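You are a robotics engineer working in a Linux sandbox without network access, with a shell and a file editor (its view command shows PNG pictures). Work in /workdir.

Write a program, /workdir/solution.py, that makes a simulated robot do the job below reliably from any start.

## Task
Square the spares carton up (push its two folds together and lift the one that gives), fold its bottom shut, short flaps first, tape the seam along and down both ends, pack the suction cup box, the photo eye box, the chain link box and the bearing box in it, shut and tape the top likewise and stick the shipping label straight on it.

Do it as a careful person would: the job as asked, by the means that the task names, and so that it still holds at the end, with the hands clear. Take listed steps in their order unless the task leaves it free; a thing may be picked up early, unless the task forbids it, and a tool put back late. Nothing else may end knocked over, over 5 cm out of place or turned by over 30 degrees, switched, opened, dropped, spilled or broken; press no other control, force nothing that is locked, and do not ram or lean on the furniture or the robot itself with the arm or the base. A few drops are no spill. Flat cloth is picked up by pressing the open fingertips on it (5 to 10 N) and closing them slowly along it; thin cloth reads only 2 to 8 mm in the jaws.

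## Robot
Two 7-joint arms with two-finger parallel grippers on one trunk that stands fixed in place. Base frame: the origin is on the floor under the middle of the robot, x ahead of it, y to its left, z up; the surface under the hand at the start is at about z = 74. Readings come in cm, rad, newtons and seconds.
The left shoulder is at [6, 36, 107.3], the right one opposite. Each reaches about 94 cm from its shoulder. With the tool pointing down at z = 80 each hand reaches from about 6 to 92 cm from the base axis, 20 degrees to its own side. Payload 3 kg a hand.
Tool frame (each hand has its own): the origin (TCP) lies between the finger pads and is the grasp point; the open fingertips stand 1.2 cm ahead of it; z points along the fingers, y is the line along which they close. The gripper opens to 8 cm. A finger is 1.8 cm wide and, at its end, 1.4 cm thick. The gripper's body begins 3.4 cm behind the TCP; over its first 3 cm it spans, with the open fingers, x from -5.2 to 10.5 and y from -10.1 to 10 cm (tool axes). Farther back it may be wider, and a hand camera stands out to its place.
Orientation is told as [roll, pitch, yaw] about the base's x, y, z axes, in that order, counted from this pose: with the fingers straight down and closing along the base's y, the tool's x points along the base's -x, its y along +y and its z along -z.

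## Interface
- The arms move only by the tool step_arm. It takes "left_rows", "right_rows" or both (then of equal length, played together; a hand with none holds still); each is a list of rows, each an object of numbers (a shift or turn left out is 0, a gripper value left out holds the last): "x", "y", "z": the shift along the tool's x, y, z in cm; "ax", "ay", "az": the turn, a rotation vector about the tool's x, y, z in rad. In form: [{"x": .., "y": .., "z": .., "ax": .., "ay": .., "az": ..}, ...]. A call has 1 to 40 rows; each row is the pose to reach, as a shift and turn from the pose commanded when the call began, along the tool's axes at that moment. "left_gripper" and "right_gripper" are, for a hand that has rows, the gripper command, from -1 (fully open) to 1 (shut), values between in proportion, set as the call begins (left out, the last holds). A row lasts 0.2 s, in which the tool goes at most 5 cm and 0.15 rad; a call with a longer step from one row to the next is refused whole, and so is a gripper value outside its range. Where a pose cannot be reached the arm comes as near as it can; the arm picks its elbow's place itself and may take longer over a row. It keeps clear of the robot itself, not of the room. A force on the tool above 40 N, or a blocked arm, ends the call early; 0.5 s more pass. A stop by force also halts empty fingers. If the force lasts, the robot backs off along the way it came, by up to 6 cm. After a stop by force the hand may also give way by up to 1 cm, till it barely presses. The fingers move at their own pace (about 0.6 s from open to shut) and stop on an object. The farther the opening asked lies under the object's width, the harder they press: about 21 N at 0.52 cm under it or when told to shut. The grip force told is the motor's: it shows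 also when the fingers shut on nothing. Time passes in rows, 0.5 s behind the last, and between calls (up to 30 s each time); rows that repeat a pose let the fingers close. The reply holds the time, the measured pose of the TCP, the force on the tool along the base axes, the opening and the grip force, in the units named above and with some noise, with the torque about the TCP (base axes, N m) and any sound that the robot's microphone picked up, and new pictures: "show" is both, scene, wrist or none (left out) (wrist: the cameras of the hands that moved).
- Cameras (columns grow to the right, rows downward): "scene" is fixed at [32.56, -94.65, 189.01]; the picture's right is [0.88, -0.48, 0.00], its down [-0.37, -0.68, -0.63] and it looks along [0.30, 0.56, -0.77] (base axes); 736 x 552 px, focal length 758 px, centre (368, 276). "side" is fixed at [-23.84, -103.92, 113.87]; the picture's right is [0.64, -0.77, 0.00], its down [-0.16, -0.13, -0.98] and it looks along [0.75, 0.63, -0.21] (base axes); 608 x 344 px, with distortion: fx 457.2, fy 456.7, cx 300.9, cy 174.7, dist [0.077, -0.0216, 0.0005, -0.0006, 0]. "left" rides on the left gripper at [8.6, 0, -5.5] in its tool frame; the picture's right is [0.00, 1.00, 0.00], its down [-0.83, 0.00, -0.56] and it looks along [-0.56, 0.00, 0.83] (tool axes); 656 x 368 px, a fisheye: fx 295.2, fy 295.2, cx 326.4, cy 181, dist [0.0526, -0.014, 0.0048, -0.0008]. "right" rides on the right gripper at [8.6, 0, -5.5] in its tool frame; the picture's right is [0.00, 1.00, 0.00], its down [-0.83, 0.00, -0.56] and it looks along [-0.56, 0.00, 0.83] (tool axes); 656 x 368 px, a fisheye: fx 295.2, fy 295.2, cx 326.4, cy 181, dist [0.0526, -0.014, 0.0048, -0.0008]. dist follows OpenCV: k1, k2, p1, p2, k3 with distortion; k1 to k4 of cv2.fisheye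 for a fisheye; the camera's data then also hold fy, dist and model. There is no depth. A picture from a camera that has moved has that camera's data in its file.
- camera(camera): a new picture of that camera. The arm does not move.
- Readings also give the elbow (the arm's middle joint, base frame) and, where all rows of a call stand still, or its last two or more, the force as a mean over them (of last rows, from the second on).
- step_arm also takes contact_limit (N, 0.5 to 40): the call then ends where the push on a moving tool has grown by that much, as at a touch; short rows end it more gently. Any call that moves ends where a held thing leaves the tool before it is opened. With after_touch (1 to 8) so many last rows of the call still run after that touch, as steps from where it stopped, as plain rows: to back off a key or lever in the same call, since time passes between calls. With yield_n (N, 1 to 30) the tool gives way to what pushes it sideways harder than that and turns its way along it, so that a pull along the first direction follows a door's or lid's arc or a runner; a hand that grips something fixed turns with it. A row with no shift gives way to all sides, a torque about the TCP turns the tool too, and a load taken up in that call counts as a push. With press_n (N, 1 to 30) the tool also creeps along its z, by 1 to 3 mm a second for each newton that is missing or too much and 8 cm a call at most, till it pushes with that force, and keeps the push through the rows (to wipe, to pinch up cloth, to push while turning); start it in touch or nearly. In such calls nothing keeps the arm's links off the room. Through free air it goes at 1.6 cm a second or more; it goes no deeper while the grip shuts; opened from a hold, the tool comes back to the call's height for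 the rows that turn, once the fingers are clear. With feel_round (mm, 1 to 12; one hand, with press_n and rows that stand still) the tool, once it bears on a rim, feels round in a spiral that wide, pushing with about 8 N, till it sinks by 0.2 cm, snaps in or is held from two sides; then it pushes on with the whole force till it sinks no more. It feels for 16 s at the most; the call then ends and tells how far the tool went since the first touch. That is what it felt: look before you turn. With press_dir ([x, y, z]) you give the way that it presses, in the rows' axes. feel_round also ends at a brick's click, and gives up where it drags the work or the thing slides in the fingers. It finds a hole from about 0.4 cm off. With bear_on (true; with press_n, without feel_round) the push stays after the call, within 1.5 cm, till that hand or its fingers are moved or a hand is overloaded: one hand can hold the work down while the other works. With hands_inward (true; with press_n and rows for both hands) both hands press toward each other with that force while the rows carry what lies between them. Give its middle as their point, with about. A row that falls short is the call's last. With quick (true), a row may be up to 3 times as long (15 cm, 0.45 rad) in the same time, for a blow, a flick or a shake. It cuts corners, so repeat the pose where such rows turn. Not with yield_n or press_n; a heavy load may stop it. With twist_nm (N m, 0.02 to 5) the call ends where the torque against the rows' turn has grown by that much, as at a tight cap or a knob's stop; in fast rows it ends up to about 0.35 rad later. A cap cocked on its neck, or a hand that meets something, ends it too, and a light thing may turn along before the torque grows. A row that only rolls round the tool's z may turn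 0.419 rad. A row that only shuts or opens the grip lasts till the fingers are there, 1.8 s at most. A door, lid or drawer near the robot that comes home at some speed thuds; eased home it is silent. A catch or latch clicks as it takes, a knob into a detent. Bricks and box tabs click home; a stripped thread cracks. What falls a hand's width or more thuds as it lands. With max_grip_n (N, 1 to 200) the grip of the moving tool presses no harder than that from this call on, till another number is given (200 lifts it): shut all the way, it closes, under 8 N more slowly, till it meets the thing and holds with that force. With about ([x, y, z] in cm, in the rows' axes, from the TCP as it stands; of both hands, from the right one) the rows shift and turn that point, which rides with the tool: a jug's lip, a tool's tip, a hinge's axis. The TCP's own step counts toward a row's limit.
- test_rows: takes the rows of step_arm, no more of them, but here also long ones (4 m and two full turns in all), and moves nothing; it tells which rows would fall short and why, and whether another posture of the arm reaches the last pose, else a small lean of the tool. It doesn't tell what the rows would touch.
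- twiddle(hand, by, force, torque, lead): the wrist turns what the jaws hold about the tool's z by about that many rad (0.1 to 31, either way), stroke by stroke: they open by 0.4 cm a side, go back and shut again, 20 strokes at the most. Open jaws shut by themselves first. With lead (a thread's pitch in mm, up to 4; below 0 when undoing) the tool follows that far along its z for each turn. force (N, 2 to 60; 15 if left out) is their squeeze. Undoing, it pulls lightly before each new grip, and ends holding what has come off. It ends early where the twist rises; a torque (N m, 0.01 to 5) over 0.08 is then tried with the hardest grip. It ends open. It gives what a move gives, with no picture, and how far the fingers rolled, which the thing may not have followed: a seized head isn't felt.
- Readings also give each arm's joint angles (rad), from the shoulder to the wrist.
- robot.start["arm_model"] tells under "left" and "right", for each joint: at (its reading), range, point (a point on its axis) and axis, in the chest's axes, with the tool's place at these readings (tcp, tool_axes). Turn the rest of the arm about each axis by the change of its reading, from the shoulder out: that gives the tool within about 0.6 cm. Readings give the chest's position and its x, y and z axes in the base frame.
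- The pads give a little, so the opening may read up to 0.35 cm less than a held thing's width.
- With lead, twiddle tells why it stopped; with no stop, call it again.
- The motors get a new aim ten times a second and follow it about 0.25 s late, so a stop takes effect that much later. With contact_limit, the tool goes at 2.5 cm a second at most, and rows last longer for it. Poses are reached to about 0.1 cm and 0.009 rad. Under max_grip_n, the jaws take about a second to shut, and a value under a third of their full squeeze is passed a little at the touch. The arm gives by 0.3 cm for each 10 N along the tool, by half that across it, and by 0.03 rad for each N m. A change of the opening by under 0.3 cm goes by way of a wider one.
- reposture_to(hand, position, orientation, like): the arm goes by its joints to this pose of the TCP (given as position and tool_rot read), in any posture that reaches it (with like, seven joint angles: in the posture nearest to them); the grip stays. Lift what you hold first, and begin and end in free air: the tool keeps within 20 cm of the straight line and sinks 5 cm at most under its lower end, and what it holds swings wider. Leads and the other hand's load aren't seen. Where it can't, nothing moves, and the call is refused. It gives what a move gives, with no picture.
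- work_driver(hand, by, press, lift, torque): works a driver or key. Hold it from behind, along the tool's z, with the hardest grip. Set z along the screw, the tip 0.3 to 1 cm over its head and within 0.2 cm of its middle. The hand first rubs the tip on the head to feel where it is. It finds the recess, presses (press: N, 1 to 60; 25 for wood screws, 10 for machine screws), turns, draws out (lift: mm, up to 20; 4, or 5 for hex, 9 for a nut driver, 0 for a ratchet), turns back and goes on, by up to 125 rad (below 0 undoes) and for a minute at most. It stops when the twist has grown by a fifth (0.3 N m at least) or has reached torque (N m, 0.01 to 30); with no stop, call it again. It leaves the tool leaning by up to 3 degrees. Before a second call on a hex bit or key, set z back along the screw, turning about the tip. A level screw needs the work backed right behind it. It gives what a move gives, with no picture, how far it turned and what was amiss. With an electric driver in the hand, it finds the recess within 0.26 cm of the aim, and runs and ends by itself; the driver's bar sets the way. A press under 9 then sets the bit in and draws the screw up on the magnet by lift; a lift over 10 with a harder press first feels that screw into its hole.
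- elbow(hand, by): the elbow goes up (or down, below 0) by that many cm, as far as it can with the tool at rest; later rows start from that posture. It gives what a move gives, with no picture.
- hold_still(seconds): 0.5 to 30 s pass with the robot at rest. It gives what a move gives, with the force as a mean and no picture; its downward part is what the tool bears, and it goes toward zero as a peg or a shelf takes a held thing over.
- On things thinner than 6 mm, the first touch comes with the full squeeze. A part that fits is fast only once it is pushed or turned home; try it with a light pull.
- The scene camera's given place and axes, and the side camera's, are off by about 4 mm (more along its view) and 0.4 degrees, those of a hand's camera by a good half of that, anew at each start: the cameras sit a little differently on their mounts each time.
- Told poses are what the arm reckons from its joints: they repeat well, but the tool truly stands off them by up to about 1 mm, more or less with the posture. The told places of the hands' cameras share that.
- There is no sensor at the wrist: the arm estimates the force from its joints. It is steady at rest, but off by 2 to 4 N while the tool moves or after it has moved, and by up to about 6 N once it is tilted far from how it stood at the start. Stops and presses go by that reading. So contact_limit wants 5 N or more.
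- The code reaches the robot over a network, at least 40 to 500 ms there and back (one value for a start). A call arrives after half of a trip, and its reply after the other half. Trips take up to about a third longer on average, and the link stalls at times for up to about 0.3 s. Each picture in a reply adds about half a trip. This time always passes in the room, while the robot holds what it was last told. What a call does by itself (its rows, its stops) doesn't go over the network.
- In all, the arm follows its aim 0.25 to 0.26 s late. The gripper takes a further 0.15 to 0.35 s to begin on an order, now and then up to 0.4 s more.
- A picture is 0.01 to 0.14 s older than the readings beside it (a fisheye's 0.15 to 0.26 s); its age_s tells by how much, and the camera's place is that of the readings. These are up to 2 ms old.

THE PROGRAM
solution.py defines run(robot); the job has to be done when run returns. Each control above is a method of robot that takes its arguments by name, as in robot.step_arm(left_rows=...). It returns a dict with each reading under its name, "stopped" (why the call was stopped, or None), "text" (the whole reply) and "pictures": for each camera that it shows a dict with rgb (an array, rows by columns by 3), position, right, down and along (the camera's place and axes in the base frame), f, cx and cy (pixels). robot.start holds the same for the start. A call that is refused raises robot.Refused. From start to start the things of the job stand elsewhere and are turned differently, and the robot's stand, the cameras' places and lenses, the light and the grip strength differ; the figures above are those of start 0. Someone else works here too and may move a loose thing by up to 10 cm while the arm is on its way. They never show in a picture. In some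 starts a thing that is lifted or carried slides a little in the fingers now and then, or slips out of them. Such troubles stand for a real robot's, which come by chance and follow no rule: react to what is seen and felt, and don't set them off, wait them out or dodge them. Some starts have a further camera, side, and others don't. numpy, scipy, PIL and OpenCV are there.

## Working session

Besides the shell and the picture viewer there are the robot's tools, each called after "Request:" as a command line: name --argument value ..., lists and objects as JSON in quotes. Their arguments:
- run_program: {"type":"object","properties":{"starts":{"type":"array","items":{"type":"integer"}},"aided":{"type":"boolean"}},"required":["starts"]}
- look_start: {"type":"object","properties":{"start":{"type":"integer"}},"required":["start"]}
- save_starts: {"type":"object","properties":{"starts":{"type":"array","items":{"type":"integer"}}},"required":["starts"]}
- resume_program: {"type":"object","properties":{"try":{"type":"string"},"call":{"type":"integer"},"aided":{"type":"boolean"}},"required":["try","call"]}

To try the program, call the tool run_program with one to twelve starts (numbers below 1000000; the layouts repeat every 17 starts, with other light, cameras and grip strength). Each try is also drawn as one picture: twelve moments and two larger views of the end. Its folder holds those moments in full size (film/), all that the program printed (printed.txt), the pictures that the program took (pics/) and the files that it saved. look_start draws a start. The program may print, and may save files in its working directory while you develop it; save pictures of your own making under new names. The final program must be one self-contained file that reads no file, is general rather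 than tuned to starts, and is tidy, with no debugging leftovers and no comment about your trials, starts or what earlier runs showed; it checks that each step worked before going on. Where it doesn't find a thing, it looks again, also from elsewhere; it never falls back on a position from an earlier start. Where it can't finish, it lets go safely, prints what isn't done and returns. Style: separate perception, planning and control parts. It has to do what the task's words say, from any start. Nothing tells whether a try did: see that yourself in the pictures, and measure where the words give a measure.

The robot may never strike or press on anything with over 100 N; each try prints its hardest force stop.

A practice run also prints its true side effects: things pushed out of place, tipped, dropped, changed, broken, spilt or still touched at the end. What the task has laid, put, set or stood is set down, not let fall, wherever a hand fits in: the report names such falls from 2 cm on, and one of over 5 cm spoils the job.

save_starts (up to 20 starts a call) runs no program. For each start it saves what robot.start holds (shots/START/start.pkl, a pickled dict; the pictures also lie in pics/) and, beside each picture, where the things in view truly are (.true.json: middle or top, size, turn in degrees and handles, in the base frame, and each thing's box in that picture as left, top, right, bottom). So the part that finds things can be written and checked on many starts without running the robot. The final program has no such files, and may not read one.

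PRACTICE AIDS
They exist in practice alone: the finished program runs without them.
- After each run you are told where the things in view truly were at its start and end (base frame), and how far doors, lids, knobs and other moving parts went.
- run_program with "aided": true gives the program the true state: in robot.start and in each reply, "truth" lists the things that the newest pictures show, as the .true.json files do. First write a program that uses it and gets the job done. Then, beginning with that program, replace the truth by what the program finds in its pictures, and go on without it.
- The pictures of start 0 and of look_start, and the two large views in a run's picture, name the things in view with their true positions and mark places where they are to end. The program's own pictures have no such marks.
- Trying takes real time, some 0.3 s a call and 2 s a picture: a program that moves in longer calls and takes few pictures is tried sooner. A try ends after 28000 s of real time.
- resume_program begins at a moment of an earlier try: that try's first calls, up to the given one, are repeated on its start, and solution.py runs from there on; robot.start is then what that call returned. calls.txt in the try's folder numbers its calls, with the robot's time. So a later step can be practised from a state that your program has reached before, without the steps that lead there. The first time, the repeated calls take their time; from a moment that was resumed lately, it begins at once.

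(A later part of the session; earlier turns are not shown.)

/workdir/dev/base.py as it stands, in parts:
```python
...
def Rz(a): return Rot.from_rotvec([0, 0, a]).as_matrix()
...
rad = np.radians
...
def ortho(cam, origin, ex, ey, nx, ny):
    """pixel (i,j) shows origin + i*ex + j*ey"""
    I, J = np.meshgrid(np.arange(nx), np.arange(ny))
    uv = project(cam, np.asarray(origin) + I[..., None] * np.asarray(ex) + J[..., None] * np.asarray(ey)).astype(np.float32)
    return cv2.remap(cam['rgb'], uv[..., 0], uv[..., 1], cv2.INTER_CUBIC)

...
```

View /workdir/pics/m.png

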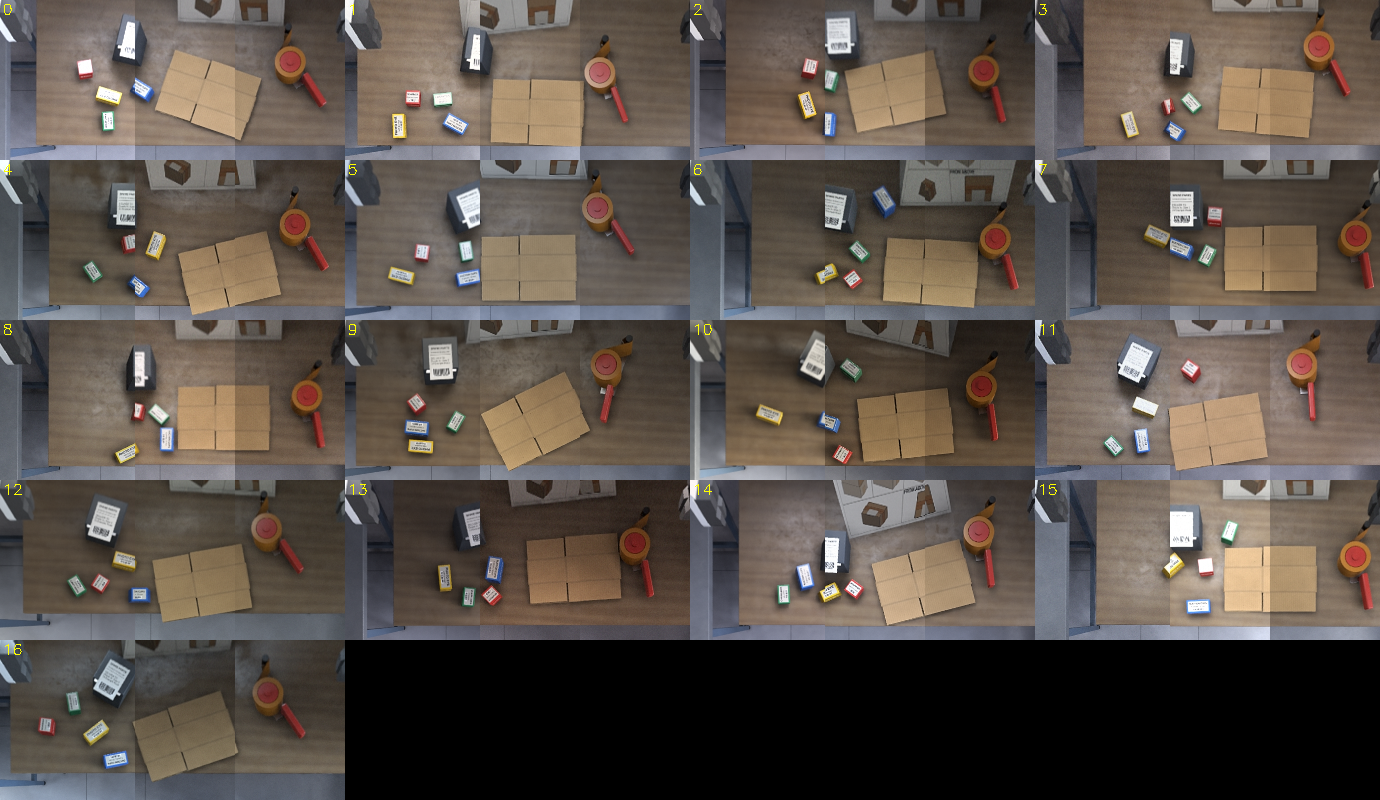

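```bash
cd /workdir/dev; python3 - <<'E'
from base import *
P,T=pickle.load(open('/workdir/runs/030_start8/survey.pkl','rb'))
c=np.array(T['spares carton']['centre'])
for n,t in T.items(): print(n[-22:], (np.array(t.get('centre',t.get('top')))-(c if 'carton' in n else 0)).round(2).tolist(), t.get('size'), t.get('yaw'), t.get('handles',''))
ims=[]
for n in ('suction cup box','photo eye box','chain link box','bearing box','shipping label','red tape gun'):
    t=T[n]; R=Rz(rad(t['yaw'])); k=.05 if 'box' in n else .08 if 'label' in n else .17
    cam=P[4][1] if 'gun' in n else P[5][1]; top=np.array(t['centre'])+[0,0,t['size'][2]/2 if 'gun' not in n else 2]
    ims.append(ortho(cam,top+R@[-110*k,110*k,0],R[:,0]*k,-R[:,1]*k,220,220))
cv2.imwrite('../pics/m.png',np.vstack([np.hstack(ims)[:,:1312],np.hstack([P[4][1]['rgb'],P[5][1]['rgb']])])[...,::-1])
E
```

```text
spares carton [0.0, 0.0, 0.0] [22.0, 10.1, 0.4] -90.0 
suction cup box [63.6, -14.7, 75.8] [8.5, 4.8, 3.6] 179.0 
spares carton inside [-4.5, 0.0, 7.6] [20.8, 13.8] -90.0 
photo eye box [59.1, 1.8, 75.5] [9.0, 4.4, 3.0] -64.0 
chain link box [73.4, -11.4, 75.3] [7.0, 4.5, 2.6] 48.0 
bearing box [74.5, -2.9, 75.7] [5.2, 5.0, 3.4] -14.0 
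shipping label [86.5, -4.0, 81.5] [7.6, 11.4, 0.0] -90.0 
rton right bottom flap [-8.5, -18.5, 0.2] None None [[61.0, -45.6, 74.4]]
arton back bottom flap [-8.9, -15.0, 0.9] None None [[60.6, -48.1, 75.1]]
red tape gun [75.4, -70.6, 76.9] [30.7, 12.5, 5.8] 10.0 [[66.5, -73.9, 76.9]]
pares carton back wall [0.0, -15.0, 0.9] None None 
s carton back top flap [8.9, -15.0, 0.9] None None [[84.4, -44.5, 75.1]]
arton left bottom flap [-8.5, 3.5, 0.6] None None [[61.0, -28.4, 74.9]]
rton front bottom flap [-8.9, 0.0, 0.0] None None [[60.6, -25.9, 74.2]]
pares carton left wall [0.0, 3.5, 0.6] None None 
s carton left top flap [8.5, 3.5, 0.6] None None [[84.0, -26.0, 74.8]]
 carton front top flap [8.9, 0.0, 0.0] None None [[84.4, -29.5, 74.2]]
label feeder [89.1, -4.0, 77.7] [12.0, 11.8, 7.5] -90.0 
ares carton right wall [0.0, -18.5, 0.2] None None 
 carton right top flap [8.5, -18.5, 0.2] None None [[84.0, -48.0, 74.4]]
```

View /workdir/pics/m.png

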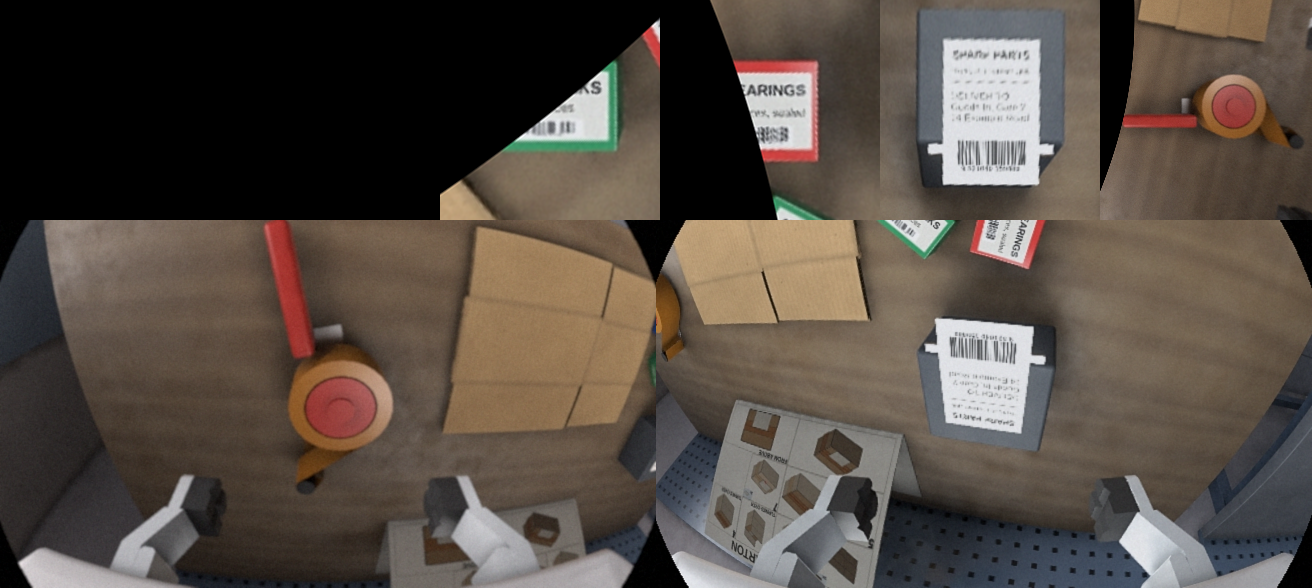

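```bash
cd /workdir; ls; ls src dev
```

```text
dev
pics
runs
shots
solution.py
src
start0
dev:
base.py
coll.py
dry.sh
e.py
e029.py
e035.py
e037.py
e038.py
e043.py
e044.py
end3.py
exp1.py
exp2.py
fake.py
fold.py
gun.py
ik.py
kin.py
last.sh
mk.sh
mont.py
s_tape.py
s_tape2.py
s_tape3.py
s_tape4.py
s_tape5.py
survey.py
t1.py
t2.py
t3.py
t4.py
t5.py
t6.py

src:
0_head.py
1_geometry.py
2_things.py
3_arm.py
```

```bash
cd /workdir; cat src/0_head.py src/1_geometry.py src/2_things.py src/3_arm.py
```

```text
"""Erects, packs, tapes and labels the spares carton.

Parts: geometry, models of the things, model of the arms, perception, planning,
control, and the job itself. Lengths are in cm, forces in N, joint angles in rad
and all other angles in degrees.
"""
import itertools
from dataclasses import dataclass, field, replace
from typing import NamedTuple

import cv2
import numpy as np
from scipy.optimize import least_squares
from scipy.spatial.transform import Rotation

LEFT, RIGHT = HANDS = ("left", "right")
OTHER = {LEFT: RIGHT, RIGHT: LEFT}


class Trouble(Exception):
    """A step did not come out as it should."""


# ==================================================================== geometry

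UP = np.array([0.0, 0.0, 1.0])


def sin(angle):
    return np.sin(np.radians(angle))


def cos(angle):
    return np.cos(np.radians(angle))


def rx(angle):
    c, s = cos(angle), sin(angle)
    return np.array([[1, 0, 0], [0, c, -s], [0, s, c]])


def ry(angle):
    c, s = cos(angle), sin(angle)
    return np.array([[c, 0, s], [0, 1, 0], [-s, 0, c]])


def rz(angle):
    c, s = cos(angle), sin(angle)
    return np.array([[c, -s, 0], [s, c, 0], [0, 0, 1]])


def norm(vectors):
    return np.linalg.norm(vectors, axis=-1)


def unit(vectors):
    return vectors / (norm(vectors)[..., None] + 1e-12)


def mix(start, end, share):
    return start + (end - start) * share


def wrapped(angle, period=360):
    return (angle + period / 2) % period - period / 2


def shares(count):
    """Equal shares of a way, without its start."""
    count = max(1, int(np.ceil(count)))
    return np.arange(1, count + 1) / count


class Pose(NamedTuple):
    p: np.ndarray
    R: np.ndarray

    def __matmul__(self, other):
        return Pose(self.p + self.R @ other.p, self.R @ other.R)

    def inverse(self):
        return Pose(-self.p @ self.R, self.R.T)

    def to_base(self, points):
        return self.p + np.asarray(points) @ self.R.T

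    def to_local(self, points):
        return (np.asarray(points) - self.p) @ self.R

    def moved(self, x=0.0, y=0.0, yaw=0.0):
        """Shifted along the base's axes and turned about its own upright."""
        return Pose(self.p + (x, y, 0), rz(yaw) @ self.R)

    def raised(self, height):
        return Pose(self.p + height * UP, self.R)

    def toward(self, other, share):
        turn = Rotation.from_matrix(self.R.T @ other.R).as_rotvec()
        return Pose(mix(self.p, other.p, share), self.R @ Rotation.from_rotvec(turn * share).as_matrix())

    def distance(self, other):
        return norm(other.p - self.p)

    def angle(self, other):
        return np.degrees(np.arccos(np.clip((np.sum(self.R * other.R) - 1) / 2, -1, 1)))

    @property
    def yaw(self):
        return np.degrees(np.arctan2(-self.R[0, 1], self.R[1, 1]))


def at(x=0.0, y=0.0, z=0.0, axes=None):
    return Pose(np.array([x, y, z], float), np.eye(3) if axes is None else axes)


class Block(NamedTuple):
    """A cuboid: the pose of its middle and its half sizes."""
    pose: Pose
    half: tuple

    def distances(self, points):
        """Distance of each point from the surface, below zero inside."""
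        beyond = np.abs(self.pose.to_local(points)) - self.half
        return norm(np.maximum(beyond, 0)) + np.minimum(beyond.max(-1), 0)

    def balls(self, spacing=2.5):
        """The surface as a cloud of balls (x, y, z, radius) without size."""
        axes = [np.linspace(-1, 1, 2 + int(2 * half / spacing)) for half in self.half]
        grid = np.array(list(itertools.product(*axes)))
        points = self.pose.to_base(grid[np.abs(grid).max(1) == 1] * self.half)
        return np.c_[points, np.zeros(len(points))]


def ball_row(start, end, radius, count):
    return np.c_[np.linspace(start, end, count), np.full(count, radius)]


def balls_of(blocks):
    return np.vstack([block.balls() for block in blocks])


def placed(balls, pose):
    return np.c_[pose.to_base(balls[:, :3]), balls[:, 3]]


def clearance(balls, blocks):
    return min(((block.distances(balls[:, :3]) - balls[:, 3]).min() for block in blocks), default=np.inf)


# ======================================================== models of the things

BENCH_Z = 74.0

BOARD = 0.17                # half the thickness of the board
HALF_LENGTH, HALF_WIDTH = 11.0, 7.5
FLAP = 7.5
LONG_CREASE, SHORT_CREASE = 5.07, 4.65
LID = LONG_CREASE + BOARD   # shut top or bottom, from the carton's middle
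END = HALF_LENGTH + 2 * BOARD
BACK_FLAP, LEFT_FLAP, FRONT_FLAP, RIGHT_FLAP = range(4)
OPEN, SHUT = (0.0,) * 4, (90.0,) * 4


@dataclass(frozen=True)
class Carton:
    """Its x runs across the seam, y along it and z toward the flaps that are worked on."""
    pose: Pose
    skew: float = 90.0      # angle between the walls
    flaps: tuple = OPEN
    under: float = 0.0      # angle of the four flaps at the other end

    @staticmethod
    def lying(x, y, yaw, skew=2.0):
        return Carton(at(x, y, BENCH_Z + 2 * BOARD + HALF_WIDTH * sin(skew), rz(yaw) @ ry(-90)), skew)

    @staticmethod
    def on_flaps(x, y, yaw, **state):
        return Carton(at(x, y, BENCH_Z + LONG_CREASE + FLAP, rz(yaw)), **state)

    @staticmethod
    def on_bottom(x, y, yaw, **state):
        return Carton(at(x, y, BENCH_Z + LID, rz(yaw)), under=90.0, **state)

    def with_flap(self, which, angle):
        return replace(self, flaps=tuple(angle if i == which else old for i, old in enumerate(self.flaps)))

    def wall(self, which):
        """Middle of a wall, x outward."""
        if which in (BACK_FLAP, FRONT_FLAP):
            local = at(BOARD + HALF_WIDTH * sin(self.skew), -HALF_WIDTH * cos(self.skew))
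        else:
            local = at(0, HALF_LENGTH, 0, rz(self.skew)) @ at(BOARD)
        return self.pose @ at(axes=rz(180 * (which // 2))) @ local

    def blocks(self):
        blocks = []
        for which, angle in enumerate(self.flaps):
            wall = self.wall(which)
            half, crease = (HALF_WIDTH, SHORT_CREASE) if which % 2 else (HALF_LENGTH, LONG_CREASE)
            blocks.append(Block(wall, (BOARD, half, crease)))
            for end, fold in ((1, angle), (-1, self.under)):
                flap = wall @ at(0, 0, end * crease, ry(-end * fold)) @ at(0, 0, end * FLAP / 2)
                blocks.append(Block(flap, (BOARD, half - 0.1, FLAP / 2)))
        return blocks


@dataclass(frozen=True)
class Box:
    pose: Pose
    size: tuple

    def blocks(self):
        return [Block(self.pose, np.array(self.size) / 2)]


class Spare(NamedTuple):
    name: str
    size: tuple
    hue: float


SPARES = SUCTION_CUPS, PHOTO_EYE, CHAIN_LINKS, BEARINGS = (
    Spare("suction cup box", (8.5, 4.8, 3.6), 218),
    Spare("photo eye box", (9.0, 4.4, 3.0), 48),
    Spare("chain link box", (7.0, 4.5, 2.6), 150),
    Spare("bearing box", (5.2, 5.0, 3.4), 0),
)


@dataclass(frozen=True)
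class Gun:
    """Its x runs from the handle to the head and z along the roll's axis."""
    pose: Pose

    HEIGHT = 2.9
    HANDLE = Block(at(-8.85, -1.75), (6.5, 1.15, 1.6))
    HUB, HUB_RADIUS, ROLL_RADIUS = np.array([3.6, 0.9, 2.45]), 3.7, 5.35
    ROLLER = np.array([14.15, -5.05, 0.0])

    def blocks(self):
        parts = (self.HANDLE, Block(at(3.6, 0.9), (5.0, 5.0, 2.7)), Block(at(11.5, -3.7), (3.8, 2.5, 2.7)))
        return [Block(self.pose @ part.pose, part.half) for part in parts]


@dataclass(frozen=True)
class Label:
    """Its x runs from the end that stands out of the feeder to the other."""
    pose: Pose

    HALF = (5.7, 3.8, 0.02)
    HEIGHT = 7.5

    def blocks(self):
        return [Block(self.pose, self.HALF)]

    def feeder(self):
        return Block(self.pose @ at(2.6, 0, -self.HEIGHT / 2), (5.9, 6.0, self.HEIGHT / 2 - 0.05))


@dataclass
class World:
    """Where the things were seen last."""
    front: float            # edges of the bench
    left: float
    carton: Carton
    gun: Gun
    label: Label
    boxes: dict = field(default_factory=dict)       # on the bench, by Spare
    packed: dict = field(default_factory=dict)      # in the carton's frame, by Spare

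    def bench(self):
        return Block(at(self.front + 50, self.left - 100, BENCH_Z - 5), (50, 100, 5))

    def things(self, without=()):
        things = [self.carton, self.gun, self.label, *self.boxes.values()]
        kept = [thing for thing in things if thing is not None and not any(thing is other for other in without)]
        return [self.label.feeder()] + [block for thing in kept for block in thing.blocks()]

    def obstacles(self, without=()):
        return [self.bench()] + self.things(without)


# =========================================================== model of the arms

SHOULDER = np.array([6.0, -36.0, 107.3])    # of the right arm; the left is its mirror image
MIRROR = {LEFT: np.diag([1.0, -1.0, 1.0]), RIGHT: np.eye(3)}
UPPER_ARM, ELBOW_CRANK, FOREARM, WRIST_CRANK, HAND_LENGTH = 31.6, 8.25, 38.4, 8.8, 20.7
JOINT_MIN = np.array([-2.862, -1.728, -2.862, 0.467, -2.862, -0.576, -3.648])
JOINT_MAX = np.array([2.862, 1.728, 2.862, 3.037, 2.862, 3.124, 2.077])

WIDE_OPEN = 8.0
FINGER = 1.4                # thickness
TIP = 1.2                   # fingertips, ahead of the TCP
TIP_SIDE = 0.9              # half a finger's width
CAMERA = at(8.6, 0, -5.5, np.array([[0, -0.828, -0.561], [1, 0, 0], [0, -0.561, 0.828]]))
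PALM = np.vstack([
    *(ball_row((x, -9.6, z), (x, 9.6, z), 0.8, 11) for x in (-1.3, 1.3) for z in (-4.1, -7.1, -10.1)),
    ball_row((-3.6, 0, -5.9), (-3.6, 0, -6.5), 2.0, 2),
    ball_row((3, 0, -10), (8, 0, -8), 1.0, 3),
    [(9.45, 0, -6.5, 2.5)],
    ball_row((0, -5.5, -13), (0, 5.5, -13), 3.6, 5),
    ball_row((0, 0, -16), (0, 0, -24), 5.3, 3),
])


def hand_balls(gap):
    side = (gap + FINGER) / 2
    return np.vstack([PALM, *(ball_row((x, y, 0.55), (x, y, -2.8), 0.72, 4) for x in (-0.3, 0.3) for y in (-side, side))])


def forward(hand, joints):
    """Pose of the TCP and a cloud of balls for the links."""
    angles = np.degrees(joints)
    axes = rz(angles[0]) @ ry(angles[1]) @ rz(angles[2])
    upper = SHOULDER + UPPER_ARM * axes[:, 2]
    elbow = upper + ELBOW_CRANK * axes[:, 0]
    axes = axes @ ry(angles[3])
    fore = elbow - ELBOW_CRANK * axes[:, 0]
    wrist = fore + FOREARM * axes[:, 2]
    axes = axes @ rz(angles[4]) @ ry(angles[5])
    tcp = wrist - WRIST_CRANK * axes[:, 0] + HAND_LENGTH * axes[:, 2]
    links = np.vstack([ball_row(SHOULDER, upper, 7.0, 4), ball_row(elbow, wrist, 6.8, 8)])
    mirror = MIRROR[hand]
    return Pose(mirror @ tcp, mirror @ axes @ rz(angles[6]) @ mirror), placed(links, at(axes=mirror))


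def postures(hand, pose, samples=120):
    """All joint angles that reach a pose, for evenly spread angles of the last joint."""
    mirror = MIRROR[hand]
    x, y, z = (mirror @ pose.R @ mirror).T
    q7 = np.linspace(JOINT_MIN[6], JOINT_MAX[6], samples)[:, None]
    crank = np.cos(q7) * x - np.sin(q7) * y
    wrist = mirror @ pose.p - HAND_LENGTH * z + WRIST_CRANK * crank - SHOULDER
    upper, fore = np.hypot(UPPER_ARM, ELBOW_CRANK), np.hypot(FOREARM, ELBOW_CRANK)

    def dot(a, b):
        return (a * b).sum(-1, keepdims=True)

    found = []
    with np.errstate(invalid="ignore"):
        q4 = JOINT_MIN[3] + np.arccos((dot(wrist, wrist) - upper ** 2 - fore ** 2) / (2 * upper * fore))
        across = ELBOW_CRANK * (np.cos(q4) - 1) - UPPER_ARM * np.sin(q4)
        along = ELBOW_CRANK * np.sin(q4) + UPPER_ARM * np.cos(q4) + FOREARM
        ahead, aside = dot(wrist, z), -dot(wrist, crank)
        for branch in (1, -1):
            q6 = np.arctan2(aside, ahead) + branch * np.arccos(along / np.hypot(ahead, aside))
            q6 = (q6 + 1.8) % (2 * np.pi) - 1.8
            z5, x5 = np.cos(q6) * z - np.sin(q6) * crank, np.sin(q6) * z + np.cos(q6) * crank
            x4 = (wrist - along * z5) / across
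            q5 = np.arctan2(dot(x5, np.cross(z5, x4)), dot(x5, x4))
            z3, x3 = np.cos(q4) * z5 - np.sin(q4) * x4, np.sin(q4) * z5 + np.cos(q4) * x4
            for side in (1, -1):
                q1, q2 = np.arctan2(side * z3[:, 1:2], side * z3[:, :1]), side * np.arccos(z3[:, 2:])
                y2 = np.hstack([-np.sin(q1), np.cos(q1), 0 * q1])
                x2 = np.hstack([np.cos(q1) * np.cos(q2), np.sin(q1) * np.cos(q2), -np.sin(q2)])
                found.append(np.hstack([q1, q2, np.arctan2(dot(x3, y2), dot(x3, x2)), q4, q5, q6, q7]))
        found = np.vstack(found)
        return found[joint_room(found) > 0.02]


def joint_room(joints):
    return np.minimum(joints - JOINT_MIN, JOINT_MAX - joints).min(-1)


def ease(joints):
    """High for a posture well inside the joints' ranges with the elbow up."""
    q1, q2, q3 = joints[..., 0], joints[..., 1], joints[..., 2]
    inward = np.maximum(np.sin(q1) * np.sin(q2) - 0.4, 0)
    return np.minimum(joint_room(joints), 0.6) - 0.12 * np.abs(q3) - 0.02 * np.abs(q1) - 0.4 * inward


def nearest_posture(hand, pose, joints):
    options = postures(hand, pose, 300)
    return options[norm(options - joints).argmin()] if len(options) else None


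def best_posture(hand, path):
    """The posture at the start of a path from which the arm follows it most easily, and its ease."""
    starts = postures(hand, path[0])
    starts = starts[np.argsort(-ease(starts))[:60]]
    joints, worst = starts, ease(starts)
    for pose in path[1:]:
        options = postures(hand, pose, 300)
        if not len(options) or not len(joints):
            return None, -np.inf
        steps = norm(joints[:, None] - options)
        joints = options[steps.argmin(1)]
        worst = np.where(steps.min(1) > 0.9, -np.inf, np.minimum(worst, ease(joints)))
    if not len(starts) or worst.max() == -np.inf:
        return None, -np.inf
    best = (worst + 0.2 * ease(starts)).argmax()
    return starts[best], worst[best]
```

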